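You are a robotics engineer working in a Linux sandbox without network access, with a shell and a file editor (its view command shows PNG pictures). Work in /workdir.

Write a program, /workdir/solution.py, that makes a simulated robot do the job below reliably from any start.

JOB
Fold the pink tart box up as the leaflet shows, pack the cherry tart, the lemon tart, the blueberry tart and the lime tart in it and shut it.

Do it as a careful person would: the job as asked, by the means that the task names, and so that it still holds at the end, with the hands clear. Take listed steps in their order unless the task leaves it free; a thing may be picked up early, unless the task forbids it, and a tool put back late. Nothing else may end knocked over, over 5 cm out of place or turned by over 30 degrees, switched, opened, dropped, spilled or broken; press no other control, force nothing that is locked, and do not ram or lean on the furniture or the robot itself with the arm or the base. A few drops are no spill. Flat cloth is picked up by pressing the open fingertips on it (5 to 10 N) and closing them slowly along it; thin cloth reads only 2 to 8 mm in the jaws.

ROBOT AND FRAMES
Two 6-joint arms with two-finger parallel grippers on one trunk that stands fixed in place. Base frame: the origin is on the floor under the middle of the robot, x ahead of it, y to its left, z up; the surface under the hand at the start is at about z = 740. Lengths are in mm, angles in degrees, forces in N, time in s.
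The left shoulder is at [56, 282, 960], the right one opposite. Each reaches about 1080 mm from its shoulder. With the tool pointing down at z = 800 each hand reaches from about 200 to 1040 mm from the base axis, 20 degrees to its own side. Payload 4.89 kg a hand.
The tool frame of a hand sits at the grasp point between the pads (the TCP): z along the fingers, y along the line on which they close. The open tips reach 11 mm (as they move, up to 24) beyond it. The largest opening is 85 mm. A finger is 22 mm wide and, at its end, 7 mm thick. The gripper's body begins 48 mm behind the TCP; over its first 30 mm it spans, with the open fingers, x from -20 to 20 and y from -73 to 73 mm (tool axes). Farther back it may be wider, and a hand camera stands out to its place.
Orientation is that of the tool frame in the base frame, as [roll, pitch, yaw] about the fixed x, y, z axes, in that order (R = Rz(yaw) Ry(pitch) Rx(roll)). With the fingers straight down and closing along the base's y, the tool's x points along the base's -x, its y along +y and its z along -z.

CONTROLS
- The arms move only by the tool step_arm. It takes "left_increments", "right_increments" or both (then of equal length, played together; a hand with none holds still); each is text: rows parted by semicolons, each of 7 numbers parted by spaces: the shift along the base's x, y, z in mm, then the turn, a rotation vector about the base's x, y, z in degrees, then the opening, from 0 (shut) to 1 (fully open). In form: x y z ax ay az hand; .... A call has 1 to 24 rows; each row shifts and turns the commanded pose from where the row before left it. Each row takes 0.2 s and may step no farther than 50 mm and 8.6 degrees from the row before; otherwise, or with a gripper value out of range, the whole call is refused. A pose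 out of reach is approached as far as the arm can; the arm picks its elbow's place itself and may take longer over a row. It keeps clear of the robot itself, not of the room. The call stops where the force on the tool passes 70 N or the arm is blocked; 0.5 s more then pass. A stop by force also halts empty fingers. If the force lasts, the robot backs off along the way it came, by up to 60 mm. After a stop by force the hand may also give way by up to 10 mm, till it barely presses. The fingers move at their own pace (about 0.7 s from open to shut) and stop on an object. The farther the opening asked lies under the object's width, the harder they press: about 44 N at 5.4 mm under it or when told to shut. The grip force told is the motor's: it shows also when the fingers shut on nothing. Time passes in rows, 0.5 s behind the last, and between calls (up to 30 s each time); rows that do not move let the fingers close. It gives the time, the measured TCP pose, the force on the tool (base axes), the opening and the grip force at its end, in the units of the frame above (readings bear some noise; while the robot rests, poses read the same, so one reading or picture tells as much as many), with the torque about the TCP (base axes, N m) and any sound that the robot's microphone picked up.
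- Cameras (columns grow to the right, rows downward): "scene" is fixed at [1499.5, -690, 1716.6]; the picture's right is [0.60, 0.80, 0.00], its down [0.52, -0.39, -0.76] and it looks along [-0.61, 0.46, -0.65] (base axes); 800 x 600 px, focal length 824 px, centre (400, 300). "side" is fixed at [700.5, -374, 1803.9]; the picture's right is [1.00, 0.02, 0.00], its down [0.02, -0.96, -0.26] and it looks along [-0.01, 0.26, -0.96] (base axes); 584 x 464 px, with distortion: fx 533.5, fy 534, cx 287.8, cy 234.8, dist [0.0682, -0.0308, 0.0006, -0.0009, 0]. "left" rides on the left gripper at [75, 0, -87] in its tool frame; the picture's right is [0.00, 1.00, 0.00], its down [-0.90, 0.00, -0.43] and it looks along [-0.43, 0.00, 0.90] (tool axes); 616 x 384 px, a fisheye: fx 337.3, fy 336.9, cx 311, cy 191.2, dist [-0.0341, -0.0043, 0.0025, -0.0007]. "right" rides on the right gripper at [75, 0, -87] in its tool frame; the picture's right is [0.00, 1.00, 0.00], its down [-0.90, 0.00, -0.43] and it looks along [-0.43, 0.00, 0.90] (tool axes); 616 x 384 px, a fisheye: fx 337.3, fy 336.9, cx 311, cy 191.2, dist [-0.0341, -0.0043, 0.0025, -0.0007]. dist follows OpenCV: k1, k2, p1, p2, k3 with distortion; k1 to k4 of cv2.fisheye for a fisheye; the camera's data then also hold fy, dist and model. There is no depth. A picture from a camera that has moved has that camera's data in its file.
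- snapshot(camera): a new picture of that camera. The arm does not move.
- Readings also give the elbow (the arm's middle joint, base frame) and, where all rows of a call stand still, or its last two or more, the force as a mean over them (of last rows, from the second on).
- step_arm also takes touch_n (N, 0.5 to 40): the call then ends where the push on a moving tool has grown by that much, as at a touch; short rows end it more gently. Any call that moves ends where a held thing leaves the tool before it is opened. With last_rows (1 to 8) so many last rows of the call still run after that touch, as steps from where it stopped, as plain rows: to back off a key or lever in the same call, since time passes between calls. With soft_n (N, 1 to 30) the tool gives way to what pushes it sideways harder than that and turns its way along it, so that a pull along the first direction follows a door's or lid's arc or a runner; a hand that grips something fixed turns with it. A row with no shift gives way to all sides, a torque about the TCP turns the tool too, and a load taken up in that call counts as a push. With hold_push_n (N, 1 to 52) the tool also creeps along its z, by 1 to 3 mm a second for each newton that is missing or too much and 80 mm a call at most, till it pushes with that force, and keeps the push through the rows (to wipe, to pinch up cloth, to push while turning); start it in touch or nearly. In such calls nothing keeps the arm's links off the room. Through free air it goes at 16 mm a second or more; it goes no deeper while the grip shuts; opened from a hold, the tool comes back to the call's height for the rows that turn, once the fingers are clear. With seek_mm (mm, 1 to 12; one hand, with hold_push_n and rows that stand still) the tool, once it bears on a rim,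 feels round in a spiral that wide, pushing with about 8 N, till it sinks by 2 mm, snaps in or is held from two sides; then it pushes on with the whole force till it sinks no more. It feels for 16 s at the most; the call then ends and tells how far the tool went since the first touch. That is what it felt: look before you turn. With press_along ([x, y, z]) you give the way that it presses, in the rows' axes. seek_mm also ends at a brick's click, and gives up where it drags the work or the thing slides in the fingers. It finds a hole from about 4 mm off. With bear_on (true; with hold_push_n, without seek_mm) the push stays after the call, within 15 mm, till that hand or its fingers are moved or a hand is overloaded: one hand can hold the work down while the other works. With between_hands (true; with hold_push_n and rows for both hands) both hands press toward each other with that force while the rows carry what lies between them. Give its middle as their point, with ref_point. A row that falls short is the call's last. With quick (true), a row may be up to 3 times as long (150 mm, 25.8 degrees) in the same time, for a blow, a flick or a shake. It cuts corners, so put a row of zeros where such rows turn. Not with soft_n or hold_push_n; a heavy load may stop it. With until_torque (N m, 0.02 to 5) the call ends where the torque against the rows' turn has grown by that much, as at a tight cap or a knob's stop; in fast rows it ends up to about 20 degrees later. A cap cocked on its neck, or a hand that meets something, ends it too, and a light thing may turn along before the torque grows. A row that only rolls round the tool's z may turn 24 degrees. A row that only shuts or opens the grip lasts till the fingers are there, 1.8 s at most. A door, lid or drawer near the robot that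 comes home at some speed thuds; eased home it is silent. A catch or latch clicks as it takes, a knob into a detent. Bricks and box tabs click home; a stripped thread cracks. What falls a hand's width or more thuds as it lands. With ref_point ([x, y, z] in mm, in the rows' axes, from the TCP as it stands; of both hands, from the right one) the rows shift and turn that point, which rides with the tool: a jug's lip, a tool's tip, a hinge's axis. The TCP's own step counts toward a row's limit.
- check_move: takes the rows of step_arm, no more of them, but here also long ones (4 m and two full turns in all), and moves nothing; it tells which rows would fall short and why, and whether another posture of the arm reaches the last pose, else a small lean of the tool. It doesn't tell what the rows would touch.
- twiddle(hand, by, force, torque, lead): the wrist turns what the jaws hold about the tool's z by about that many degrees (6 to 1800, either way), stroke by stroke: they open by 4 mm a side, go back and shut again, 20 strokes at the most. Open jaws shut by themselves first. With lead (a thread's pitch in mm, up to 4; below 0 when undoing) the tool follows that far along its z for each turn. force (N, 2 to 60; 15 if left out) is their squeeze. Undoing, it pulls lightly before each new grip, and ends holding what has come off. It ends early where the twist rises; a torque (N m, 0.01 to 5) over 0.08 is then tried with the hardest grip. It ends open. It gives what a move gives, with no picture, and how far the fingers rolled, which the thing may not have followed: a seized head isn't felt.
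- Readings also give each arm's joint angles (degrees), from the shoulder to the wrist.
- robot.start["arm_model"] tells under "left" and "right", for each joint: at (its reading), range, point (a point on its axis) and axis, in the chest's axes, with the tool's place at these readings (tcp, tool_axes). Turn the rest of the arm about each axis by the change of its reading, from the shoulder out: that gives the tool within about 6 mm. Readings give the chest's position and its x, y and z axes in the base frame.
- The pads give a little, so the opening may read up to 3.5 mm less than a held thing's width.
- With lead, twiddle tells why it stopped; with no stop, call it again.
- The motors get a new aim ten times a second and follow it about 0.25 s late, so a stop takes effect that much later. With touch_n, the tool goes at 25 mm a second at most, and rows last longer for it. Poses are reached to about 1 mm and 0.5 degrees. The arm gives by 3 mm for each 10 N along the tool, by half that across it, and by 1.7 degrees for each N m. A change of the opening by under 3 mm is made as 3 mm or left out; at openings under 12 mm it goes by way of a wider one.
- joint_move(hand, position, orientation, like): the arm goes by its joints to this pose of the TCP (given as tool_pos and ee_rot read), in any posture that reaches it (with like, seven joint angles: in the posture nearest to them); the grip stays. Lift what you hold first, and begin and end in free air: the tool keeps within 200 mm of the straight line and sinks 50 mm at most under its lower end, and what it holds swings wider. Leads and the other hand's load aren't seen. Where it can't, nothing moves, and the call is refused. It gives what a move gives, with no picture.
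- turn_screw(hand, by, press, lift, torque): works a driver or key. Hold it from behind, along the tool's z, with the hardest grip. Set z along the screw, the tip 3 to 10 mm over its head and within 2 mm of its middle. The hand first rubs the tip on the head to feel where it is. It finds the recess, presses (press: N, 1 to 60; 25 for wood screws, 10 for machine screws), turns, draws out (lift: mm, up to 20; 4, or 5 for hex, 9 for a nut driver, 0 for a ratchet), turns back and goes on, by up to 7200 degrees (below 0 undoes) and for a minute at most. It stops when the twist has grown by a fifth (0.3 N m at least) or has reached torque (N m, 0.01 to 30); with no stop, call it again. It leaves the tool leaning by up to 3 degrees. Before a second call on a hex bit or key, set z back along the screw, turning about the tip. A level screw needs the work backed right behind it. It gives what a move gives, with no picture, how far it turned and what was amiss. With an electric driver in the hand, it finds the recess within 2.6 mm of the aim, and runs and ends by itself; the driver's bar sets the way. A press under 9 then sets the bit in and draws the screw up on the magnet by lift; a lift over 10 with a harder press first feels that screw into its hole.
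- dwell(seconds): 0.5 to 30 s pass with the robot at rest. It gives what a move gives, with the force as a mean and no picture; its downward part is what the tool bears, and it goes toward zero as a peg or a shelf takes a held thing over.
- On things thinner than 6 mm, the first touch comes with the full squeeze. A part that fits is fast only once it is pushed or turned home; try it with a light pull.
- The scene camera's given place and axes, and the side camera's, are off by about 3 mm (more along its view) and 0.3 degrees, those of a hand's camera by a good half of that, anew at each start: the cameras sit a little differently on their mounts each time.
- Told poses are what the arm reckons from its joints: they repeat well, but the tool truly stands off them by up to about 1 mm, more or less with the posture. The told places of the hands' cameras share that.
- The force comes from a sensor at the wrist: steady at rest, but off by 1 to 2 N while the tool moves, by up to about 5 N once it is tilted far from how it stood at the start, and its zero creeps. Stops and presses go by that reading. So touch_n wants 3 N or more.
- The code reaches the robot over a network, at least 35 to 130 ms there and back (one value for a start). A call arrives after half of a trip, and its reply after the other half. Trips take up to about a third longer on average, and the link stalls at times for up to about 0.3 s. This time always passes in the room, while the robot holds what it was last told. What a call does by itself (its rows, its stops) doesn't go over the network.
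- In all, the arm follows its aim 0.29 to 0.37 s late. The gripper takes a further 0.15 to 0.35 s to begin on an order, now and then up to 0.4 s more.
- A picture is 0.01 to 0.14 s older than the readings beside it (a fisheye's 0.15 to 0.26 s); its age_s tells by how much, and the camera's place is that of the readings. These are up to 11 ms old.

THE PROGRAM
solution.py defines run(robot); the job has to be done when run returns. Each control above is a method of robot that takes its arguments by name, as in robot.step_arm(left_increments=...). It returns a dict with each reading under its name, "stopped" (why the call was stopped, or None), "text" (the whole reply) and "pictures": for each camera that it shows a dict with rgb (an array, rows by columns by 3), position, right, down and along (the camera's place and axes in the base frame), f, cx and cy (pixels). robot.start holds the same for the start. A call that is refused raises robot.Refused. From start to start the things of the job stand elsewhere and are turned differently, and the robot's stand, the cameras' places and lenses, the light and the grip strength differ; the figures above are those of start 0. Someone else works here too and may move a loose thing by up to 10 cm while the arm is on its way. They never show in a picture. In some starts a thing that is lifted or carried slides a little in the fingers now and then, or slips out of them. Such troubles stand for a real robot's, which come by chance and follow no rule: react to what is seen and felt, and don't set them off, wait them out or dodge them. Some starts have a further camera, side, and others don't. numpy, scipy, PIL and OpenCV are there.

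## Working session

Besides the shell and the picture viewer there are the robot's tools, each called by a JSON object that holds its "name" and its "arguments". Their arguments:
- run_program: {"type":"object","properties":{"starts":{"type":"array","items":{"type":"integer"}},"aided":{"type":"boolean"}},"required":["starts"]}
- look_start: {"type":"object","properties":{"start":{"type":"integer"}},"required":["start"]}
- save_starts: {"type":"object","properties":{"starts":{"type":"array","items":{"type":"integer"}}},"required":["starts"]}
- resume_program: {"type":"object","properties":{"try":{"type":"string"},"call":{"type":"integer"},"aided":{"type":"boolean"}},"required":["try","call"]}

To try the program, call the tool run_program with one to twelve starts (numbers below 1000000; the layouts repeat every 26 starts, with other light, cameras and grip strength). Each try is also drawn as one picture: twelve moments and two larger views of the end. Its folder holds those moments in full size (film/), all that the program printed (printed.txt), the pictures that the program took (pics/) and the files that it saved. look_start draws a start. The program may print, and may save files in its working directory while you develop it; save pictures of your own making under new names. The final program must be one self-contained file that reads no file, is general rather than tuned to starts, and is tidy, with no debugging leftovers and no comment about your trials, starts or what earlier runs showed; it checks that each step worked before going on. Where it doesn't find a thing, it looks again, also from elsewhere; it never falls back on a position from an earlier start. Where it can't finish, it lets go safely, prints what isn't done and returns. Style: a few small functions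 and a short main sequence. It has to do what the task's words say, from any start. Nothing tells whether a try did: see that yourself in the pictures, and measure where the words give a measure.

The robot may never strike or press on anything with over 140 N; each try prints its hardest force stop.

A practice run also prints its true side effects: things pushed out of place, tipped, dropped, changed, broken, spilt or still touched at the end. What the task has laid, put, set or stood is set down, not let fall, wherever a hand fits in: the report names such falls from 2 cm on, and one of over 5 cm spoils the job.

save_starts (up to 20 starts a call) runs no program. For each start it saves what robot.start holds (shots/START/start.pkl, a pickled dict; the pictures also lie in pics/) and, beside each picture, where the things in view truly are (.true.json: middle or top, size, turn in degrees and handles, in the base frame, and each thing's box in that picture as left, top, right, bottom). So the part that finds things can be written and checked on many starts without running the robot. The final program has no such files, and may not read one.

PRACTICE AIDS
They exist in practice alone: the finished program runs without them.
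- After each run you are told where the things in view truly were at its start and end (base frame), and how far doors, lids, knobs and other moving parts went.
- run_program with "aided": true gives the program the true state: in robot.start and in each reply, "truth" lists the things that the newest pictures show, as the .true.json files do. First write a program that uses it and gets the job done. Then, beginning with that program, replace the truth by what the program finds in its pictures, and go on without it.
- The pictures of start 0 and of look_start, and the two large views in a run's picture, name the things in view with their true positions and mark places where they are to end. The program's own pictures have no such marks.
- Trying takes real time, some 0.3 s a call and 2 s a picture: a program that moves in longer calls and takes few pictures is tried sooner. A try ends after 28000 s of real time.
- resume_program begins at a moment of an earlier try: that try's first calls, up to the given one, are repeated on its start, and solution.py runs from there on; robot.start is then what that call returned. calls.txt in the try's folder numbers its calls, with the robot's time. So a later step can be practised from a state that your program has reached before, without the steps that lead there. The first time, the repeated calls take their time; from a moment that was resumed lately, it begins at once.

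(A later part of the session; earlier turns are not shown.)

```bash
cd /workdir && cat src/a_geometry.py src/b_vision.py src/c_arms.py
```

```text
"""Fold the pink tart box, pack the four tarts in it and shut it.

A thing's pose is (x, y, heading). Its own frame has u along the heading, v to the left and z up
from the table. The box's frame lies in the middle of its floor, with u toward the lid.
"""
import contextlib
import itertools
import re

import cv2
import numpy as np
from scipy.optimize import linear_sum_assignment
from scipy.spatial import KDTree
from scipy.spatial.transform import Rotation

TABLE_Z = 740.0
LEFT, RIGHT = 1, -1
HAND = {LEFT: "left", RIGHT: "right"}


class Failed(Exception):
    """A step could not be done."""


class Slipped(Failed):
    """A move ended because the jaws seemed to lose what they held."""


# ---------------------------------------------------------------- geometry

def vec(*values):
    return np.array(values, float)


def sin(degrees):
    return np.sin(np.radians(degrees))


def cos(degrees):
    return np.cos(np.radians(degrees))


def norm(vectors):
    return np.linalg.norm(vectors, axis=-1)


def wrap(degrees):
    return (degrees + 180) % 360 - 180


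def grid(*axes):
    return np.array(list(itertools.product(*axes)), float)


def to_world(pose, points):
    """Points of a thing's frame in the world's. Poses and points broadcast."""
    (x, y, heading), (u, v, z) = (np.moveaxis(np.asarray(a, float), -1, 0) for a in (pose, points))
    c, s = cos(heading), sin(heading)
    return np.stack(np.broadcast_arrays(x + c * u - s * v, y + s * u + c * v, z), -1)


def to_local(pose, points):
    return to_world(pose * vec(0, 0, -1), points - pose * vec(1, 1, 0))


def apart(pose, other):
    return norm(vec(*(pose - other)[:2], 3 * wrap(pose[2] - other[2])))


def outline(corners, z=0.0, spacing=14):
    """Points along a convex polygon's edges, and the same points moved 1 mm outward."""
    corners, rows = np.array(corners, float), []
    for a, b in zip(corners, np.roll(corners, -1, 0)):
        count = max(1, round(norm(b - a) / spacing))
        out = vec(b[1] - a[1], a[0] - b[0]) / norm(b - a)
        out *= np.sign(out @ (a - corners.mean(0)))
        rows += [[[*p, z], [*p + out, z]] for p in a + np.outer(np.arange(count) + 0.5, b - a) / count]
    return np.array(rows)


def ring(radius, centre=(0, 0), count=12):
    angles = np.arange(count) * 360 / count
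    return np.c_[cos(angles), sin(angles)] * radius + centre


# ---------------------------------------------------------------- the things

CARD, WALL, LID = 3.0, 50.8, 162.5
SIDE_V, EAR_U, FRONT_U, BACK_U, WING_V = 81.3, 83.3, -86.8, 87.0, 76.7
FLAP_U = BACK_U + WALL + LID


def strip(u0, half0, u1, half1):
    return [(u0, -half0), (u1, -half1), (u1, half1), (u0, half0)]


# name: (parent, a point of the crease, the way from the crease to the free edge, corners)
PANELS = {
    "front": (None, (FRONT_U, 0), (-1, 0), strip(FRONT_U, 83, -140, 83)),
    "inner wall": ("front", (-140, 0), (-1, 0), strip(-140, 78, -194, 78)),
    "back": (None, (BACK_U, 0), (1, 0), strip(BACK_U, 83, BACK_U + WALL, 83)),
    "lid": ("back", (BACK_U + WALL, 0), (1, 0), strip(BACK_U + WALL, 78, FLAP_U, 78)),
    "flap": ("lid", (FLAP_U, 0), (1, 0), strip(FLAP_U, 72, 345, 61)),
}
for _side, _name in HAND.items():
    PANELS[f"{_name} side"] = (None, (0, _side * SIDE_V), (0, _side), vec(1, _side) * [
        (-EAR_U, SIDE_V), (EAR_U, SIDE_V), (EAR_U, 133), (-EAR_U, 133)])
    PANELS[f"{_name} wing"] = ("lid", (202, _side * WING_V), (0, _side), vec(1, _side) * [
        (144, 78), (155, 98), (190, 121), (279, 121), (295, 78)])
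    for _end, _where in ((-1, "front"), (1, "back")):
        PANELS[f"{_name} {_where} ear"] = (f"{_name} side", (_end * EAR_U, 0), (_end, 0), vec(_end, _side) * [
            (EAR_U, 85), (142, 85), (142, 122), (122, 132), (EAR_U, 132)])


def panel_edges(name, folds):
    """A panel's outline in the box's frame, with the creases bent by the angles in folds."""
    edges = outline(PANELS[name][3], CARD).reshape(-1, 3)
    while name:
        parent, (u, v), (du, dv), _ = PANELS[name]
        crease = vec(u, v, CARD / 2)
        edges = crease + Rotation.from_rotvec(vec(dv, -du, 0) * folds.get(name, 0), degrees=True).apply(edges - crease)
        name = parent
    return edges.reshape(-1, 2, 3)


def box_edges(folds):
    return np.concatenate([panel_edges(name, folds) for name in PANELS])


# The leaflet's frame lies in the middle of its foot. The board leans toward +v.
BOARD_HALF, BOARD_LENGTH, BOARD_UP = 210, 305, vec(0, 0.495, 0.869)
LEAFLET_BASE = (-BOARD_HALF, 0), (BOARD_HALF, 200)
DRAWINGS = [ring(29, (u, up), 8) for u in (-150, -50, 50, 151) for up in (140, 225)] + [
    [(69, 12), (133, 12), (133, 82), (69, 82)], [(-146, 45), (-94, 14), (-54, 52), (-105, 87)]]
LEAFLET_EDGES = np.concatenate([outline(d) for d in DRAWINGS])[..., :2] @ [(1, 0, 0), BOARD_UP]

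# The table's frame lies in its near right corner.
TABLE_EDGES = np.array([e for e in outline([(0, 0), (900, 0), (900, 500), (0, 500)], spacing=25) if min(e[0, :2]) == 0])

TART_RADIUS, TART_GRIP = 27.5, 49.5
TART_RINGS = np.array([[(*p, z) for p in ring(r, count=16)]  # from the filling over the crust to the ground
                       for r, z in ((7, 18), (13, 18), (18, 18), (25, 18), (30, 18), (28, 0), (43, 9))])
CRUST = (0.87, 0.72, 0.5)  # colours are relative to the table's
FILLINGS = {"cherry": (0.82, 0.55, 0.45), "lemon": (1.03, 0.98, 0.55),
            "blueberry": (0.7, 0.6, 0.65), "lime": (0.8, 1.05, 0.55)}


# ---------------------------------------------------------------- seeing

FAINT, CLEAR = 0.3, 0.75  # likenesses to a tart


class View:
    """A picture, with its colours taken relative to the table's."""

    def __init__(self, picture):
        self.camera = picture
        rgb = cv2.GaussianBlur(picture["rgb"].astype(np.float32), (0, 0), 0.8)
        r, g, b = cv2.split(rgb)
        magenta = (r + b - 2 * g) / (r + g + b + 30)
        lit = (r > 0.7 * np.percentile(r, 97)) & (g > 0.65 * np.percentile(g, 97)) & (r > g - 3)
        wood = lit & (magenta < np.percentile(magenta[lit], 8) + 0.015)
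        magenta -= np.median(magenta[wood])
        colour = rgb / np.median(rgb[wood], axis=0)
        vivid = np.clip((255 - np.median(b[wood])) / 70, 0.1, 1)  # overexposure pales the card, even to white
        warm = np.log(np.sqrt(colour[..., 0] + 0.1) / (colour[..., 2] + 0.3))
        soft = lambda excess: np.clip(excess * 25, -1, 1) * np.clip((colour[..., 0] - 0.2) * 8, 0, 1)
        self.layers = {"colour": colour, "bright": np.clip((colour[..., 0] - 0.58) * 8, -1, 1),
                       "pink": soft(magenta - 0.065), "crust": soft(warm - cv2.GaussianBlur(warm, (0, 0), 6)),
                       "card": soft(np.maximum(magenta / vivid - 0.065, (b - 251) / 80))}

    def project(self, points):
        c = self.camera
        rays = (points + vec(0, 0, TABLE_Z) - c["position"]) @ np.transpose([c["right"], c["down"], c["along"]])
        x, y, z = np.moveaxis(rays, -1, 0)
        x, y, k = x / np.maximum(z, 1), y / np.maximum(z, 1), c.get("dist")
        r2 = x * x + y * y + 1e-12
        if c.get("model") == "fisheye":
            angle = np.arctan(np.sqrt(r2))
            scale = angle * np.polyval([*k[::-1], 1], angle ** 2) / np.sqrt(r2)
            x, y = x * scale, y * scale
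        elif k is not None:
            scale = np.polyval([k[4], k[1], k[0], 1], np.minimum(r2, 1))
            x, y = x * scale, y * scale
        return c["f"] * x + c["cx"] - 0.5, c.get("fy", c["f"]) * y + c["cy"] - 0.5

    def sample(self, layer, points):
        """A layer's values at a table (rows by columns) of world points; 0 outside the picture."""
        return cv2.remap(self.layers[layer], *np.float32(self.project(points)), cv2.INTER_LINEAR)


def contrast(views, layer, edges, poses, reach):
    """For each pose, how clearly the layer is set inside the edges and clear outside them."""
    step = (edges[:, 1] - edges[:, 0]) * reach
    inside, outside = (to_world(poses[:, None], edges[:, 0] + k * step) for k in (-1, 1))
    return np.mean([np.minimum(v.sample(layer, inside), -v.sample(layer, outside)).clip(0) for v in views], (0, 2))


def fit(views, layer, edges, poses, step):
    """Narrow a grid of poses, step mm apart, down to the one that fits best; gives it and its score."""
    around = grid(*[(-1, 0, 1)] * 3) * vec(1, 1, 0.25)
    while True:
        scores = contrast(views, layer, edges, poses, max(step, 1.2))
        if step < 0.4:
            pose = poses[scores.argmax()]
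            return pose, max(contrast([view], layer, edges, pose[None], 2.5)[0] for view in views)
        step /= 2
        best = poses[np.argsort(-scores)[:40 if step > 2 else 4]]
        poses = np.unique((best[:, None] + around * step).reshape(-1, 3), axis=0)


def poses_around(pose, span_u, span_v, span_heading, step):
    spans = (span_u, step), (span_v, step), (span_heading, step / 4)
    offsets = grid(*(np.arange(-(span // k), span // k + 1) * k for span, k in spans))
    return to_world(pose, offsets) + vec(0, 0, pose[2])


def unlike(seen, colour, strengths):
    """How far colours are from one that glare may pale and shade deepen. Hue counts more than brightness."""
    return np.min([norm((seen - 1 + k * (1 - vec(*colour))) @ (np.eye(3) - 0.17)).mean(1) for k in strengths], 0)


def likeness(view, spots):
    """How like each kind of tart each spot looks: a filling, a crust, and a pale or pink ground round it."""
    points = spots[:, None] + TART_RINGS.reshape(-1, 3)
    colours = view.sample("colour", points).reshape(len(spots), -1, 16, 3)
    pink, crust = (view.sample(layer, points).reshape(len(spots), -1, 16) for layer in ("pink", "crust"))
    colours[:, -1][pink[:, -1] > 0] = 1
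    colours /= np.median(colours[:, -1, :, 0], 1).clip(0.5)[:, None, None, None]
    quarters = colours[:, :3].reshape(-1, 3, 4, 4, 3).mean((1, 3))
    warmth = np.log((colours[..., 0] + 0.15) / (colours[..., 2] + 0.15))
    warmer = (warmth[:, 3] - np.median(warmth[:, -1:], 2)).clip(0, 0.3)
    rim = 1.5 * warmer + 0.9 * (crust[:, 3] - crust[:, 4:6].min(1)) - 0.5 * pink[:, 3].clip(0)
    ground = (1 - colours[:, -1].min(2)).clip(0.15, 0.6).mean(1)
    shape = rim.mean(1) - unlike(colours[:, 3], CRUST, (1, 1.5)) - ground
    return np.array([shape - 1.5 * unlike(quarters, filling, (0.5, 1, 1.6)) for filling in FILLINGS.values()])


def tarts_in(views, spots):
    """The places near the spots that look at least faintly like a tart, each with its likeness to every kind."""
    kinds_at = lambda places: np.max([likeness(view, places) for view in views], 0)
    likely = spots[np.argsort(-kinds_at(spots).max(0))[:len(spots) // 30]]
    places = np.unique((likely[:, None] + grid(range(-3, 4), range(-3, 4), [0])).reshape(-1, 3), axis=0)
    kinds, found = kinds_at(places), []
    while kinds.max() > FAINT:
        index = kinds.max(0).argmax()
        found.append((places[index], dict(zip(FILLINGS, kinds[:, index]))))
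        kinds[:, norm(places - places[index]) < 45] = -1
    return found


# ---------------------------------------------------------------- the arms' reach

DOWN = Rotation.from_euler("y", 180, degrees=True)
FINGERTIP = vec(0, 0, 24)  # from the TCP
WRIST = vec(0, 0, -266)  # from the fingertip
TRUNK_EDGE = vec(185, 0, 88)  # of the room that the robot keeps clear round its trunk
NEAR, FAR, FARTHEST = 885, 1020, 1084  # how far from its shoulder a hand gets at a tart: upright, tilted, almost flat
BEYOND = 22  # how much farther its fingertips still get on the crust
OVER_TART, LOW, HIGH = 26, 100, 340  # heights that clear a tart, the box's walls and the leaflet


def aim(u, v, z, yaw=0, lean=(0, 0), opening=0):
    """A hand's pose: the place of the shut fingertips, the way its top leans in degrees, and its
    yaw, which is 0 with the camera toward -u."""
    return vec(u, v, z, *lean, yaw, opening)


def beside(side, u, v, z, out=0, forward=0, opening=0):
    """An aim with the camera turned to the hand's own side, so that both hands fit side by side."""
    return aim(u, v, z, -90 * side, (forward, side * out), opening)


def parked(side):
    return aim(410, 520 * side, HIGH + 20, opening=85)


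def placed(frame, aims):
    """Aims of a thing's frame in the world's."""
    aims, spin = np.asarray(aims), frame * vec(0, 0, 1)
    tips = to_world(frame, aims[..., :3])
    return np.concatenate([tips, to_world(spin, aims[..., 3:6]) + spin, aims[..., 6:] + 0 * tips[..., :1]], -1)


def orientation(aims):
    lean = Rotation.from_rotvec(np.cross([0, 0, 1], aims[..., 3:6]), degrees=True)
    return lean * Rotation.from_rotvec(aims[..., 3:6] * vec(0, 0, 1), degrees=True) * DOWN


def shoulder(side):
    return vec(60, 420 * side, 220)


def distance(side, points):
    return norm((points - shoulder(side))[..., :2])


def bearing(vectors):
    return np.degrees(np.arctan2(vectors[..., 1], vectors[..., 0]))


def swing(side, aims):
    """The bearing of the plane in which the arm bends."""
    span = (aims[:, :3] + orientation(aims).apply(WRIST) - shoulder(side))[:, :2]
    return bearing(span) + side * np.degrees(np.arcsin(134 / norm(span).clip(135)))


def unwound(side, aims):
    """The aims, with whole turns added to their yaws so that these lie in the wrist's range."""
    aims = np.array(aims)
    aims[:, 5] -= 360 * np.round((aims[:, 5] - swing(side, aims)) / 360)
    return aims


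def arm_shape(side, aims):
    """For each aim: balls that cover the arm (centres, radii), and what it has to spare
    before it is stretched out, folded up, at the end of its wrist's turn or at the trunk."""
    turn, tips, jaw, plane, up = orientation(aims), aims[:, :3], aims[:, 6] / 2, swing(side, aims), vec(0, 0, 1)
    wrist = tips + turn.apply(WRIST)
    ahead = np.c_[cos(plane), sin(plane), 0 * plane]
    out = side * np.cross(up, ahead)
    link = side * np.cross(turn.apply(up), out)
    link /= norm(link)[:, None]
    cuff = wrist - 100 * link + 127 * out
    stretch = norm(cuff - shoulder(side))
    bend = np.arccos(((stretch ** 2 + 425 ** 2 - 392 ** 2) / (850 * stretch)).clip(-1, 1))
    rise = np.arcsin((cuff - shoulder(side))[:, 2] / stretch) + bend
    elbow = shoulder(side) + 425 * (np.cos(rise)[:, None] * ahead + np.sin(rise)[:, None] * up)
    tool = lambda x, y, z: tips + turn.apply(np.stack(np.broadcast_arrays(x, y, z), -1))
    limbs = [(shoulder(side) - 138 * out, elbow - 138 * out, 68), (elbow, cuff, 40),
             (cuff + 20 * out, wrist - 100 * link, 40), (wrist - 120 * link, wrist, 42),
             (tool(0, 0, -286), tool(0, 0, -120), 43),
             (tool(0, -40 - jaw / 4, -94), tool(0, 40 + jaw / 4, -94), 23), (tool(0, 0, -120), tool(75, 0, -120), 28),
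             (tool(0, -jaw, -12), tool(0, jaw, -12), 14), (elbow - 190 * out, elbow, 59)]
    centres = np.concatenate([np.linspace(a, b, 5, axis=1) for a, b, _ in limbs], 1)
    trunk = (centres[:, 10:25] - TRUNK_EDGE)[..., ::2].max(2).min(1) - 42
    spare = [2 * (816 - stretch), stretch - 170, 5 * (175 - abs(wrap(aims[:, 5] - plane))), trunk]
    return centres, np.repeat([radius for *_, radius in limbs], 5), spare


def board_gap(leaflet, points):
    """The distance to the leaflet's board and the space under it."""
    local = to_local(leaflet, points)
    local[..., 2] = np.maximum(local[..., 2], (local[..., 1] / BOARD_UP[1]).clip(0, BOARD_LENGTH) * BOARD_UP[2])
    up = (local @ BOARD_UP).clip(0, BOARD_LENGTH)[..., None] * BOARD_UP
    return norm(local - up - local.clip(-BOARD_HALF, BOARD_HALF) * vec(1, 0, 0))


def arm_room(side, aims, leaflet, obstacles=()):
    """For each aim, the mm to spare before the arm runs out of reach or meets the leaflet or an obstacle."""
    centres, radii, spare = arm_shape(side, aims.reshape(-1, 7))
    gaps = board_gap(leaflet, centres)
    if len(obstacles):
        gaps = np.minimum(gaps, KDTree(obstacles).query(centres, distance_upper_bound=120)[0] - 2)
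    return np.min([*spare, (gaps - radii).min(1)], 0).reshape(aims.shape[:-1])


def arms_apart(left_aims, right_aims):
    (left, radii, _), (right, _, _) = arm_shape(LEFT, left_aims), arm_shape(RIGHT, right_aims)
    radii[[0, 3, 4]] += 20, 20, 40  # the robot keeps farther from its shoulders and elbows
    return (norm(left[:, :, None] - right[:, None]) - radii - radii[:, None]).min((1, 2))


def room_to_rise(side, aims):
    """How far an arm stays from the other, parked one as it comes down to the aims or leaves them."""
    other = parked(-side)[None]
    return np.min([arms_apart(*(aims + aim(0, 0, z), other)[::side]) for z in (10, 130, 240, HIGH)], 0)


def above(side, pose, height):
    """The aim raised to a height, and drawn in as far as the arm's reach asks."""
    if height <= pose[2]:
        return pose
    inward = aim(*(shoulder(side) - pose[:3])[:2], 0)
    poses = pose + aim(0, 0, height - pose[2]) + np.outer(np.arange(0, 0.4, 0.004), inward)
    return poses[np.argmax(arm_shape(side, poses)[2][0] > 10)]
```

```bash
cd /workdir && cat src/d_plan.py src/e_rig.py src/f_find.py
```

```text
# ---------------------------------------------------------------- planning

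MIDDLE = vec(75, 0, 0)  # of the flat blank
CRAMPED_AIMS = np.array([
    (beside(LEFT, 0, 151, 0), beside(RIGHT, 0, -151, 0)),
    (beside(LEFT, 110, 115, 26, 5), beside(RIGHT, 0, -40, 0, 10)),
    (beside(LEFT, -110, 115, 26, 5), beside(RIGHT, 0, -40, 0, 10)),
    (beside(LEFT, 202, 142, 0), beside(RIGHT, -125, -110, 26, 5)),
    (beside(LEFT, 202, 54, 0), beside(RIGHT, 202, -142, 0)),
    (beside(LEFT, 68, 0, 0, 19, 13), aim(-150, -50, LOW)),
    (beside(LEFT, 68, 0, 0, 19, 13), aim(-214, 0, 30)),
    (beside(LEFT, 68, 0, 0, 19, 13), beside(RIGHT, -183, 0, 8, 0, -30)),
    (beside(LEFT, 68, 0, 0, 19, 13), beside(RIGHT, -75, 0, 71)),
    (beside(LEFT, 60, -125, 40, 25, 15), beside(RIGHT, -68, 0, 61, 0, -8)),
    (beside(LEFT, 60, -125, LOW, 25, 15), aim(-214, 0, 0)),
    (beside(LEFT, 190, 20, 0, 10), aim(363, -10, 0, 180)),
    (aim(-100, 0, 35, 0, (-30, 10)), aim(343, 0, 20)),
    (aim(-100, 0, 60, 0, (-8, 0)), beside(RIGHT, 48, 0, 68, 10))])


def outside(pose, points, low, high):
    """How far the points lie outside a rectangle in a thing's frame."""
    local = to_local(pose, points)[..., :2]
    return norm(local - local.clip(low, high))


def best(choices, margins, enough, cost, what):
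    """The choice with the widest margins; among those that have enough, the cheapest."""
    margin = np.min(margins, 0)
    index = np.where(margin < 0, -np.inf, np.minimum(margin, enough) - cost).argmax()
    if margin[index] < 0:
        raise Failed(f"no room {what}")
    return choices[index]


def plan_work_pose(table, leaflet):
    """Where both arms get at all of the blank."""
    offsets = grid(range(150, 440, 15), range(90, 280, 15), range(-20, 31, 4))
    poses = to_world(table, offsets) + table * vec(0, 0, 1)
    borne = to_local(table, to_world(poses[:, None], [(-130, -90, 0), (-130, 90, 0), (280, -70, 0)]))
    poses = poses[borne[..., :2].min((1, 2)) > 0]
    margins = []
    for left, right in CRAMPED_AIMS:
        left, right = placed(poses, left), placed(poses, right)
        margins += [arm_room(LEFT, left, leaflet), arm_room(RIGHT, right, leaflet), arms_apart(left, right)]
    return best(poses, margins, 40, -np.minimum(margins, 80).mean(0), "to fold the box")


def slide(start, goal, count=12):
    """The blank's poses as it slides from start to goal, turning about its middle."""
    goal = vec(*goal[:2], start[2] + wrap(goal[2] - start[2]))
    middles = np.linspace(*(to_world(p, MIDDLE) + p * vec(0, 0, 1) for p in (start, goal)), count)
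    return to_world(middles, -MIDDLE) + middles * vec(0, 0, 1)


def plan_hauls(table, box, work):
    """The blank's stops on its way to the work pose. A half turn is made at the table's edge."""
    if abs(wrap(box[2] - work[2])) < 80:
        return [work]
    pivot = to_world(table, [to_local(table, work)[0] + MIDDLE[0], 90, table[2]])
    stops = [pivot + vec(0, 0, turn) for turn in (170, 85)]
    return [to_world(stop, vec(0, 0, stop[2]) - MIDDLE) for stop in stops] + [work]


def plan_hold(rig, side, pose):
    """A holding hand's pose, leant as far as it takes to clear the leaflet and the other arm."""
    leans = grid(*[[0]] * 3, range(-30, 16, 5), range(-25, 26, 5), [0], [0])
    aims = placed(rig.frame, pose + leans)
    margins = [arm_room(side, aims + aim(0, 0, z), rig.leaflet) for z in (-10, 30)]
    for v in (58, 151):
        other = placed(rig.frame, [beside(-side, pose[0], -side * v, 20)])
        margins.append(arms_apart(*(aims, other)[::side]) + 10)
    return best(pose + leans, margins, 20, abs(leans).sum(1) / 4, "to hold the box")


def off_the_way(sweep, spots):
    """The room that tarts at these spots leave to the blank on its way, and to the hands at its end."""
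    return np.minimum(outside(sweep[:, None], spots, (-180, -125), (330, 125)).min(0) - 44,
                      outside(sweep[-1], spots, (-225, -165), (375, 165)) - 29)


def tart_aims(spots, yaws, tilts):
    """Open jaws round tarts. The hand tilts toward its camera, so both pads stay level."""
    x, y, z = np.transpose(spots)
    z = z + 2 + 9 * sin(abs(tilts))
    return np.stack(np.broadcast_arrays(x, y, z, -tilts * cos(yaws), -tilts * sin(yaws), yaws, 72), -1)


def plan_grip(rig, side, name, *spots):
    """The yaw (against the arm's bearing) and the least tilt with which a hand gets at a tart, and at the spots."""
    grips, margins = grid(range(-180, 181, 5), (0, 15, 25, 35, -45, -52)), []
    for place in (rig.tarts[name], *spots):
        aims = gripping(side, place, grips.T)
        margins += [arm_room(side, aims, rig.leaflet, rig.obstacles(name)) - 6, room_to_rise(side, aims) - 6]
    return best(grips, margins, 25, abs(grips) @ (0.01, 0.4), "to grip the tart")


def gripping(side, spots, grip):
    """A hand's aims at tarts. They fall short of those that lie a little too far."""
    way, short = bearing(spots - shoulder(side)), np.clip(distance(side, spots) - FARTHEST, 0, BEYOND)
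    return tart_aims(spots - np.transpose([short * cos(way), short * sin(way), 0 * way]), grip[0] + way, grip[1])


def plan_spot(rig, name, grip, sweep):
    """Where the right hand sets a tart down: out of the way, or failing that, where it can take it anew.
    A hand that lies almost flat only draws the tart in a little."""
    flat = grip[1] < 0
    spots = to_world(rig.table, grid(range(50, 950, 10), range(50, 560, 10), [0]))
    spots = spots[distance(RIGHT, spots) < (FAR if flat else NEAR - 20)]
    aims, in_the_way = gripping(RIGHT, spots, grip), off_the_way(sweep, spots) < 12
    spots[in_the_way, 2] = CARD
    margins = [norm(spots - tart) - 70 for tart in rig.other_tarts(name)] + [
        outside(rig.leaflet, spots, *LEAFLET_BASE) - 50, room_to_rise(RIGHT, aims) - 12,
        arm_room(RIGHT, aims, rig.leaflet, rig.obstacles(name)) - 6,
        arm_room(RIGHT, gripping(RIGHT, spots, (0, 35 * flat)), rig.leaflet) - 6]
    by_the_box = to_world(sweep[-1], [-100, 200, 0])
    cost = norm(spots - rig.tarts[name]) if flat else norm(spots - by_the_box) + 2500 * in_the_way
    return best(spots, margins, 15, cost / 25, "to put the tart aside")


def on_board(up, opening=0, lift=0):
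    """Jaws astride the leaflet's board, in the leaflet's frame."""
    return aim(*BOARD_UP * up + vec(0, 0, lift), 0, (0, 30), opening)


def plan_handover(rig, name):
    """Where the right arm can take a tart over from the left, and where the leaflet is out of the left's way."""
    tart, obstacles = rig.tarts[name], rig.obstacles(name)
    if distance(LEFT, tart) > FARTHEST + BEYOND:
        raise Failed(f"the {name} tart is out of reach")
    spots = tart + grid(range(-200, 1, 10), range(-200, 41, 10), [CARD])
    margins = [arm_room(RIGHT, gripping(RIGHT, spots, (-170, -52)), rig.leaflet, obstacles) - 10,
               outside(rig.leaflet, spots, *LEAFLET_BASE) - 35, norm(spots[:, None] - obstacles).min(1) - 45]
    spot = best(spots, margins, 20, abs(spots - tart) @ (0.02, 0.1, 0), "to hand the tart over")
    stands = poses_around(to_world(rig.leaflet, [0, -180, rig.leaflet[2]]), 160, 180, 25, 20)
    centres, radii, _ = arm_shape(LEFT, gripping(LEFT, np.array([tart, spot]), (165, -52)))
    obstacles = np.vstack([rig.obstacles(), spot + TART_RINGS[4]])
    margins = [(board_gap(stands[:, None, None], centres) - radii).min((1, 2)) - 8,
               outside(stands[:, None], obstacles, *LEAFLET_BASE).min(1) - 5,
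               arm_shape(LEFT, placed(stands, on_board(BOARD_LENGTH + 40)))[2][0],
               to_local(rig.table, stands)[:, 1] - 30]
    over_tarts = outside(np.linspace(rig.leaflet, stands, 8)[:, :, None], obstacles, *LEAFLET_BASE).min((0, 2)) < 10
    return spot, best(stands, margins, 25, norm(stands - rig.leaflet) / 50 + 22 * over_tarts, "to move the leaflet")


def plan_route(rig, side, name, start, goal):
    """Aims that carry a tart by way of one corner: over the table, round the leaflet, and as low as may be."""
    (start, goal), obstacles = unwound(side, [start, goal]), rig.obstacles(name)
    corners = (start + goal) / 2 + grid(*[range(-300, 301, 50)] * 2, *[[0]] * 5)
    corners = corners[(outside(rig.table, corners[:, :3], (30, 30), (900, 600)) == 0)
                      & (arms_apart(*(corners, parked(-side)[None])[::side]) > 30)]
    routes = np.concatenate([np.linspace(a, b, 40, axis=1) for a, b in ((start, corners), (corners, goal))], 1)
    for route in routes:
        gaps = norm(route[:, None, :2] - obstacles[:, :2]) - 41
        route[:, 2] = start[2] + (obstacles[:, 2] - 2.5 * gaps.clip(0)).max(1, initial=8) + 10
    margins = [arm_room(side, routes[:, 5:-5:3], rig.leaflet, obstacles).min(1),
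               board_gap(rig.leaflet, routes[..., :3]).min(1) - TART_RADIUS]
    cost = (norm(np.diff(routes[..., :3], axis=1)) * routes[:, 1:, 2]).sum(1) / 2000
    route = best(routes, margins, 15, cost, "to carry the tart")
    route = route[np.unique(norm(np.diff(route[:, :3], axis=0)).cumsum() // 14, return_index=True)[1]]
    route[:-1, 2] = np.maximum(route[:-1, 2], route[1:, 2])  # the arm cuts corners, so it rises early
    return [start, *route, goal + aim(0, 0, 20)]


# ---------------------------------------------------------------- the robot

class Rig:
    """The robot, and what it knows of the things on the table."""

    def __init__(self, robot):
        self.robot, self.reading = robot, robot.start
        self.aims = {side: parked(side) for side in HAND}
        self.holder, self.holding_force, self.presses = None, 0, 0  # the hand that bears on the box
        self.camera_shift = np.zeros(3)  # of the right hand's camera, in the tool's axes
        self.table = self.leaflet = self.box = self.work_pose = self.stops = None
        self.tarts, self.packed, self.folds, self.clicks = dict.fromkeys(FILLINGS), [], {}, 0
        for side in HAND:
            self.take_measured_aim(side)

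    @property
    def frame(self):
        """The box's frame, turned about while the lid points at the robot."""
        return self.box + vec(0, 0, 180) * (abs(wrap(self.box[2] - self.table[2])) > 110)

    def other_tarts(self, name):
        return [tart for other, tart in self.tarts.items() if other != name] + self.packed

    def obstacles(self, name=None):
        """Points on the raised card and on all tarts but the named one."""
        card = to_world(self.box, box_edges(self.folds)[:, 0])
        return np.concatenate([card[card[:, 2] > 10]] + [tart + TART_RINGS[4, ::2] for tart in self.other_tarts(name)])

    def read(self, side, what):
        return np.array(self.reading[f"{HAND[side]}_{what}"], float)

    def turn(self, side):
        return Rotation.from_euler("xyz", self.read(side, "ee_rot"), degrees=True)

    def tip(self, side):
        return self.read(side, "tool_pos") + self.turn(side).apply(FINGERTIP) - vec(0, 0, TABLE_Z)

    def force(self, side):
        """The force on a hand, in the box's axes."""
        return to_local(self.frame * vec(0, 0, 1), self.read(side, "contact_force"))

    def take_measured_aim(self, side):
        top = self.turn(side).apply([0, 0, -1])
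        lean = np.degrees(top[:2] / np.sinc(np.arccos(min(top[2], 1)) / np.pi))
        pose = aim(*self.tip(side), 0, lean, self.aims[side][6])
        pose[5] = -(orientation(pose).inv() * self.turn(side)).as_rotvec(degrees=True)[2]
        self.aims[side] = unwound(side, [pose])[0]

    def move(self, side, aims, step=35, **options):
        """Take one hand through aims in the world's frame. Tells whether a touch ended the move."""
        path = [self.aims[side]]
        for goal in unwound(side, aims):
            change = goal - path[-1]
            count = int(np.ceil(max(1, norm(change[:3]) / step, norm(change[3:6]) / 7)))
            path += [np.append(pose[:6], goal[6]) for pose in np.linspace(path[-1], goal, count + 1)[1:]]
        path = np.array(path)
        turns = orientation(path)
        rows = np.c_[np.diff(path[:, :3] - turns.apply(FINGERTIP), axis=0),
                     (turns[1:] * turns[:-1].inv()).as_rotvec(degrees=True), path[1:, 6] / 85]
        for first in range(0, len(rows), 24):
            hands = {side: rows[first:first + 24]}
            if not options and self.holder != -side:  # without rows the other hand would give up its push
                hands[-side] = 0 * hands[side] + aim(0, 0, 0, opening=self.aims[-side][6] / 85)
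            self.reading = self.robot.step_arm(**options, **{
                f"{HAND[hand]}_increments": ";".join(" ".join(f"{value:.4f}" for value in row) for row in batch)
                for hand, batch in hands.items()})
            self.aims[side] = path[first + len(hands[side])]
            self.clicks += str(self.reading.get("heard")).count("click")
            why = self.reading["stopped"] or ""
            if why or "out of reach" in self.reading["text"]:
                for hand in hands:
                    self.take_measured_aim(hand)
                jolt = re.search(rf"row (\d+) \({HAND[-side]} hand", why)
                if jolt and self.holder == -side and self.presses < 4:  # the holding hand has let off
                    P('!! jolt', why)
                    self.take_measured_aim(-side)
                    self.press()
                    return self.move(side, path[first + int(jolt[1]):], step, **options)
                if why and "touch_n" in options:
                    return True
                raise (Slipped if "left the tool" in why else Failed)(why or f"the {HAND[side]} arm is out of reach")
        return False

    def press(self):
        """The holding hand bears down where it stands, and keeps on doing so."""
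        self.presses += 1
        self.move(self.holder, [self.aims[self.holder] - aim(*to_world(self.frame * vec(0, 0, 1), [creep, 0, 0]))
                                for creep in (0, 0, 0, 1, 2, 3, 3, 3, 3)],
                  hold_push_n=self.holding_force, bear_on=True, press_along=[0, 0, -1])

    def work(self, side, aims, step=35, **options):
        """The same, for aims in the box's frame."""
        return self.move(side, placed(self.frame, aims), step, **options)

    def set_jaws(self, side, opening):
        self.move(side, [np.append(self.aims[side][:6], opening)] * 3)

    def rise(self, side, height=LOW):
        """Lift a hand. A press leaves its aim deeper than it was told, so the aim is then read anew."""
        pose = self.aims[side]
        if self.holder == side:
            self.holder = None
            self.move(side, [pose + aim(0, 0, z) for z in [6, 12, 20] + [height + 16 - pose[2]] * 4])
            self.take_measured_aim(side)
        elif pose[2] < height - 10:
            self.move(side, [above(side, pose, pose[2] + 20), above(side, pose, height)])

    def travel(self, side, goal, height=LOW):
        """Go up, across and down to an aim in the world's frame."""
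        self.rise(side, height)
        ends = lambda z: unwound(side, [above(side, pose, z) for pose in (self.aims[side], goal)])
        height = max(height, self.aims[side][2], goal[2])
        if self.leaflet is not None and arm_room(side, np.linspace(*ends(height), 15), self.leaflet).min() < 10:
            height = max(height, HIGH)
        up, across = ends(height)
        self.move(side, [up, across, across, above(side, goal, min(height, goal[2] + 15)), goal], 40)

    def approach(self, side, goal, height=LOW):
        """The same, for an aim in the box's frame."""
        self.travel(side, placed(self.frame, goal), height)

    def park(self, *sides):
        for side in sides:
            if norm(self.aims[side] - parked(side)) > 10:
                self.travel(side, parked(side))

    def wait(self, seconds=0.5):
        self.reading = self.robot.dwell(seconds=seconds)

    def look(self, *cameras):
        self.wait()
        for side in set(HAND) - {self.holder}:  # the aims drift a little from call to call
            self.take_measured_aim(side)
        pictures = {camera: dict(self.robot.snapshot(camera=camera)["pictures"][camera]) for camera in cameras}
        if "right" in pictures:
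            pictures["right"]["position"] = self.turn(RIGHT).apply(self.camera_shift) + pictures["right"]["position"]
        return [View(picture) for picture in pictures.values()]


# ---------------------------------------------------------------- finding things

STRAY = 135  # how far a tart may be from where it was last seen
VIEWPOINTS = [[aim(150, 150, 0), aim(400, 100, 0, 45), aim(750, 220, 0, 165, (-40, -24))],
              [aim(600, 200, 0), aim(150, 100, 0, 70)], [aim(650, 50, 0, 60), aim(300, 250, 0, -30)]]


def look_round(rig):
    """Yields ever more pictures of the table, taken from one place after another."""
    views = []
    rig.park(LEFT)
    for poses in VIEWPOINTS:
        for pose in placed(rig.table, poses):
            rig.travel(RIGHT, above(RIGHT, pose + aim(0, 0, 0, opening=85), HIGH))
            views += rig.look("right")
        yield views
        views += rig.look("scene")


def update_tarts(rig, views, spots, lost=()):
    """Note where the tarts are seen, telling them apart by their last places and their fillings. Gives their names."""
    for tart in rig.packed:
        spots = spots[norm(spots - tart) > 45]
    names, seen = list(rig.tarts), {}
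    moved = lambda name, place: STRAY if name in lost else min(norm(place - rig.tarts[name]), STRAY)
    found = [(place, kinds) for place, kinds in tarts_in(views, spots)
             if max(kinds.values()) > CLEAR or any(moved(name, place) < 15 for name in names)]
    costs = [[moved(name, place) / STRAY - kinds[name] for place, kinds in found] for name in names]
    for row, column in zip(*linear_sum_assignment(costs)):
        name, (place, _) = names[row], found[column]
        if name in lost or moved(name, place) < STRAY:
            seen[name] = place
    rig.tarts.update(seen)
    return set(seen)


def tarts_round(rig, side, place):
    return update_tarts(rig, rig.look(HAND[side]), place + grid(*[range(-STRAY, STRAY, 5)] * 2, [0]))


def find_tarts(rig, rounds, names):
    spots = to_world(rig.table, grid(range(20, 1000, 6), range(20, 620, 6), [0]))
    spots = spots[(np.minimum(distance(LEFT, spots), distance(RIGHT, spots)) < FARTHEST + 45)
                  & (outside(rig.leaflet, spots, (-BOARD_HALF, 0), (BOARD_HALF, 500)) > 10)]
    for views in rounds:
        if update_tarts(rig, views, spots, names) >= set(names):
            return
    raise Failed("not all tarts were found")


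def survey(rig):
    """Find the table, the blank, the leaflet and the tarts, and choose where to fold."""
    for side in HAND:
        rig.travel(side, aim(430, 420 * side, HIGH + 20, opening=85))
    first = rig.look("scene", "left", "right")
    rig.table, _ = fit(first, "bright", TABLE_EDGES, poses_around(vec(300, -200, 0), 260, 400, 64, 24), 24)
    rounds = look_round(rig)
    for views in rounds:
        rig.table, table = fit(first + views, "bright", TABLE_EDGES, poses_around(rig.table, 200, 200, 24, 24), 24)
        middle, left = (to_world(rig.table, [440, v, rig.table[2]]) for v in (230, 400))
        rig.box, box = fit(first + views, "card", box_edges({})[::2], poses_around(middle, 260, 230, 180, 32), 32)
        rig.leaflet, leaflet = fit(first[1:] + views, "pink", LEAFLET_EDGES, poses_around(left, 320, 130, 24, 16), 16)
        if table > 0.15 and box > 0.08 and leaflet > 0.04:
            find_tarts(rig, itertools.chain([views], rounds), list(rig.tarts))
            rig.work_pose = plan_work_pose(rig.table, rig.leaflet)
            rig.stops = plan_hauls(rig.table, rig.box, rig.work_pose)
            return
    raise Failed("the table, the blank or the leaflet was not found")


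def fit_leaflet(rig, views, span=128):
    """The leaflet's pose, or None if it isn't seen."""
    pose, score = fit(views, "pink", LEAFLET_EDGES, poses_around(rig.leaflet, 160, span, 32, 16), 16)
    return pose if score > 0.045 else None


def locate_leaflet(rig):
    rig.park(LEFT)
    rig.travel(RIGHT, parked(RIGHT) + aim(0, 0, 0, 60, (-10, -20)))
    pose = fit_leaflet(rig, rig.look("scene", "right"), 400)
    P('leaflet', pose, TR.get('box leaflet', {}).get('centre'), TR.get('box leaflet', {}).get('yaw'))
    if pose is None:
        raise Failed("the leaflet was not found")
    rig.leaflet = pose


def overview(rig, side=RIGHT):
    """The right hand's picture of the box from above one of its sides."""
    rig.rise(RIGHT)
    rig.park(LEFT)
    rig.travel(RIGHT, above(RIGHT, placed(rig.frame, beside(side, 75, 50 * side, 0, opening=85)), 190))
    return rig.look("right")


def fit_box(rig, views):
    pose, score = fit(views, "card", box_edges(rig.folds), poses_around(rig.box, 120, 120, 24, 12), 12)
    if score < 0.04:
        raise Failed("the box was not found")
    return pose


def locate_box(rig):
    """Find the box, if need be from its other side and from afar. Gives the pictures."""
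    views = overview(rig)
    try:
        rig.box = fit_box(rig, views)
    except Failed:
        views = overview(rig, LEFT) + rig.look("scene")
        rig.box = fit_box(rig, views)
    return views


def check_unmoved(rig, side):
    seen = fit_box(rig, rig.look(HAND[side]))
    P('hold', 'seen', to_local(rig.box, seen)[:2].round(1), (seen - rig.box)[2].round(1))
    if norm(seen - rig.box) > 14:
        raise Failed("the box has moved")


def true_up(rig):
    """The camera's error turns with the hand, so two pictures of the box half a turn apart tell it."""
    first, second = (fit_box(rig, overview(rig, side)) for side in (LEFT, RIGHT))
    if norm(first - second) > 20:
        raise Failed("the box has moved")
    rig.camera_shift += rig.turn(RIGHT).inv().apply((first - second) * vec(0.5, 0.5, 0))
    rig.box = (first + second) / 2


def confirm(rig, folds, side=RIGHT):
    """Take note of new folds, if the card is no longer seen where it was."""
    views, before = overview(rig, side), rig.folds
    rig.folds = {**before, **folds}
    rig.box = fit_box(rig, views)
    for name in folds:
        old, new = box_edges({**rig.folds, name: 0}), box_edges(rig.folds)
        moved = norm(new - old)[:, 0] > 15
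        was, now = (contrast(views, "card", edges[moved], rig.box[None], 3)[0] for edges in (old, new))
        P('confirm', name, '%.2f %.2f' % (was, now), 'err', (to_local(rig.box, tbox())[:2].round(1), wrap(tbox()[2] - rig.box[2]).round(1)) if 'box' in TR else '')
        if was > now + 0.12:
            rig.folds = before
            raise Failed(f"the {name} is not folded")


def check_shut(rig):
    """Seen from over its right side, a shut box shows no card beyond its walls."""
    rim = outline(strip(FRONT_U - 1.5, SIDE_V, BACK_U + 1.5, SIDE_V), WALL + CARD, 21)
    rim[:len(rim) // 4, :, 2] = 0
    views = overview(rig)
    rig.box, _ = fit(views, "card", rim, poses_around(rig.box, 120, 120, 24, 12), 12)
    beyond = views[0].sample("pink", to_world(rig.box, rim[:, 0] + 6 * (rim[:, 1] - rim[:, 0])).reshape(4, -1, 3))
    P('shut', beyond.mean(1), to_local(rig.box, tbox())[:2] if 'box' in TR else '')
    if beyond.mean(1).max() > 0:
        raise Failed("the lid stands out beyond the walls")
```

```bash
cd /workdir && cat src/g_tarts.py src/i_main.py
```

```text
# ---------------------------------------------------------------- the tarts

def coax(rig, side, pose):
    """Draw a tart that lies just too far for a grip nearer, with shut fingertips resting lightly on its crust."""
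    way = bearing(pose[:3] - shoulder(side))
    at = lambda out, z: aim(*pose[:2] + out * vec(cos(way), sin(way)), z, pose[5], pose[3:5])
    rig.move(side, [at(0, 42)] * 4 + [at(6, 36)] * 3, 10)
    idle = rig.force(side)
    for z in range(30, 22, -1):
        rig.move(side, [at(6, z)] * 3)
        if (rig.force(side) - idle)[2] > 2.5:
            break
    rig.move(side, [at(-24, z), at(-24, z), at(-24, 42)], 3)


def hover_over(rig, side, name, *spots):
    """Bring open jaws just over a tart, following it if it has been moved. Gives the grip for it."""
    heights = [LOW]
    while len(heights) < 9:
        rig.park(-side)
        tart, height = rig.tarts[name], heights[-1]
        grip = plan_grip(rig, side, name, *spots)
        goal = gripping(side, tart, grip)
        rig.travel(side, above(side, goal, goal[2] + height), 190 if height >= LOW else 0)
        seen = tarts_round(rig, side, tart)
        P('hover', name, grip, height, {n: (rig.tarts[n] - ttart(n))[:2].round(1) for n in seen if n + ' tart' in TR}, rig.tarts[name] - tart)
        if name not in seen:
            if height > LOW:
                find_tarts(rig, look_round(rig), [name])
            heights.append(190 if height == LOW else LOW)
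        elif norm(rig.tarts[name] - tart) > (15 if height >= LOW else 6):
            heights.append(LOW)
        elif OVER_TART not in heights[-2:]:
            heights.append(OVER_TART)
        elif distance(side, rig.tarts[name]) > FARTHEST:
            coax(rig, side, gripping(side, rig.tarts[name], (grip[0], -55)))
            heights.append(LOW)
        else:
            return grip
    raise Failed(f"the {name} tart was not found")


def holds_tart(rig, side):
    return rig.aims[side][6] == TART_GRIP and 0.4 < rig.read(side, "finger_force") < 4


def squeeze(rig, side):
    """Close the jaws on a tart in gentle steps till it rests in them.
    As it gives, the robot may take it for lost and stop."""
    steady = 0
    for _ in range(14):
        try:
            rig.set_jaws(side, np.clip(rig.aims[side][6] - 4.25, TART_GRIP, 58))
            steady = steady + 1 if holds_tart(rig, side) else 0
        except Slipped:
            steady = 0
            rig.wait(2)
        if steady == 3:
            P('squeeze', _, rig.read(side, "gripper_width"), rig.read(side, "finger_force"))
            return
    raise Failed("there is no tart in the jaws")


def follow(rig, side, route):
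    """Take a held tart along a route. Whenever the hold is in doubt, make sure of it before going on."""
    route, passed = np.array([*route, route[-1]]), 1
    route[:, 6] = TART_GRIP
    while passed < len(route):
        try:
            rig.move(side, route[passed:], 22)
            in_doubt = not holds_tart(rig, side)
        except Slipped:
            in_doubt = True
        except Failed:
            rig.move(side, route[norm(route[:, :3] - rig.tip(side)).argmin()::-1], 22)
            raise
        passed = len(route) - norm(route[::-1, :3] - rig.tip(side)).argmin()
        P('carried', passed, len(route), rig.tip(side), rig.read(side, "gripper_width"), rig.read(side, "finger_force"))
        if in_doubt:
            squeeze(rig, side)


def carry(rig, side, name, grip, goal):
    """Pick a tart up and set it down with the hand at the goal."""
    start = gripping(side, rig.tarts[name], grip)
    route = plan_route(rig, side, name, start, goal)
    rig.move(side, [above(side, start, start[2] + OVER_TART)])
    if rig.move(side, [start], 6, touch_n=3) and rig.tip(side)[2] > start[2] + 4:
        raise Failed(f"a finger came down on something at the {name} tart")
    try:
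        squeeze(rig, side)
        follow(rig, side, route)
        follow(rig, side, np.linspace(route[-1], route[-1] - aim(0, 0, 20), 8))
    finally:
        rig.tarts[name] = rig.tip(side) * vec(1, 1, 0)
        rig.set_jaws(side, goal[6])
        rig.rise(side)


def move_leaflet(rig, goal):
    """Take the leaflet by its top edge, lift it over the tarts and stand it at the goal."""
    at = lambda pose, up, opening, lift=0: placed(pose, on_board(up, opening, lift))
    locate_leaflet(rig)
    if apart(rig.leaflet, goal) > 25:
        rig.travel(LEFT, at(rig.leaflet, BOARD_LENGTH + 40, 70))
        rig.move(LEFT, [at(rig.leaflet, BOARD_LENGTH - 35, opening)
                        for opening in (70, 70, 50, 35, 20, 10, *[0] * 6)], 20)
        rig.move(LEFT, [at(pose, BOARD_LENGTH - 35, 0, lift) for pose, lift in
                        [(rig.leaflet, 36)] * 3 + [(goal, 36)] * 2 + [(goal, CARD)] * 2], 15)
        rig.move(LEFT, [at(goal, BOARD_LENGTH + up, 70) for up in [-35] * 5 + [40]], 20)
        rig.leaflet = goal
        locate_leaflet(rig)
        if apart(rig.leaflet, goal) > 25:
            raise Failed("the leaflet is not where it should be")
    rig.leaflet = goal


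def draw_in(rig, name, spot):
    grip = hover_over(rig, LEFT, name, spot)
    carry(rig, LEFT, name, grip, gripping(LEFT, spot, grip))


def hand_over(rig, name):
    """The left hand brings a far tart into the right's reach. The leaflet makes way for it, and is put back."""
    spot, stand = plan_handover(rig, name)
    gap = outside(rig.leaflet, to_world(rig.box, box_edges({})[:, 0]), *LEAFLET_BASE).min()
    home = to_world(rig.leaflet, [0, max(20 - gap, 0), rig.leaflet[2]])  # beside the blank, never on it
    if attempt(rig, move_leaflet, stand):
        attempt(rig, draw_in, name, spot)
    attempt(rig, move_leaflet, home)


def bring_in_reach(rig, name):
    try:
        plan_grip(rig, RIGHT, name)
    except Failed:
        hand_over(rig, name)


def put_aside(rig, name, sweep):
    bring_in_reach(rig, name)
    grip = hover_over(rig, RIGHT, name)
    spot = plan_spot(rig, name, grip, sweep)
    try:
        carry(rig, RIGHT, name, grip, gripping(RIGHT, spot, grip))
    finally:
        if name not in tarts_round(rig, RIGHT, rig.tarts[name]):
            find_tarts(rig, look_round(rig), [name])


def stage_tarts(rig):
    """Move the tarts out of the way of the blank and the hands. Once the blank is in place, fetch the far ones."""
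    stops = [rig.box] + rig.stops
    sweep = np.concatenate([[rig.box]] + [slide(*leg) for leg in zip(stops, stops[1:])])
    for name in [name for name, tart in rig.tarts.items() if distance(RIGHT, tart) > FAR]:
        bring_in_reach(rig, name)
    for name in sorted(3 * list(rig.tarts), key=lambda n: distance(RIGHT, rig.tarts[n])):
        if off_the_way(sweep, rig.tarts[name]) < 0 or not rig.stops and distance(RIGHT, rig.tarts[name]) > NEAR:
            put_aside(rig, name, sweep)


# ---------------------------------------------------------------- the job

PLACES = {"cherry": (-31, -33), "lemon": (35, -33), "blueberry": (35, 33), "lime": (-31, 33)}
STEPS = [(survey,), (stage_tarts,), (fold_side, RIGHT), (haul,), (true_up,), (stage_tarts,),
         (fold_side, RIGHT), (fold_side, LEFT), (fold_ears, LEFT), (fold_ears, RIGHT), (fold_front,),
         (fold_wing, RIGHT), (fold_wing, LEFT), (fold_flap,), (raise_back,),
         *[(pack, name, *place) for name, place in PLACES.items()], (shut,)]


def let_go(rig, side):
    opening = rig.aims[side][6]
    if side != rig.holder and rig.read(side, "gripper_width") > 1 and opening < 60:
        rig.set_jaws(side, max(opening + 14, 40))
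    rig.rise(side)


def attempt(rig, step, *arguments):
    """Do a step, beginning it anew when it fails. Tells whether it is done."""
    for _ in range(4):
        try:
            step(rig, *arguments)
            return True
        except (Failed, rig.robot.Refused) as why:
            print(f"{step.__name__}: {why}")
            for retreat, side in ((let_go, -(rig.holder or RIGHT)), (let_go, rig.holder or RIGHT), (Rig.park, LEFT)):
                with contextlib.suppress(Failed, rig.robot.Refused):
                    retreat(rig, side)
    return False


def run(robot):
    rig, steps = Rig(robot), list(STEPS)
    while steps and attempt(rig, *steps[0]):
        steps.pop(0)
    attempt(rig, Rig.park, LEFT, RIGHT)
    for step, *arguments in steps:
        print("Not done:", step.__name__.replace("_", " "), *(HAND.get(which, which) for which in arguments[:1]))
```

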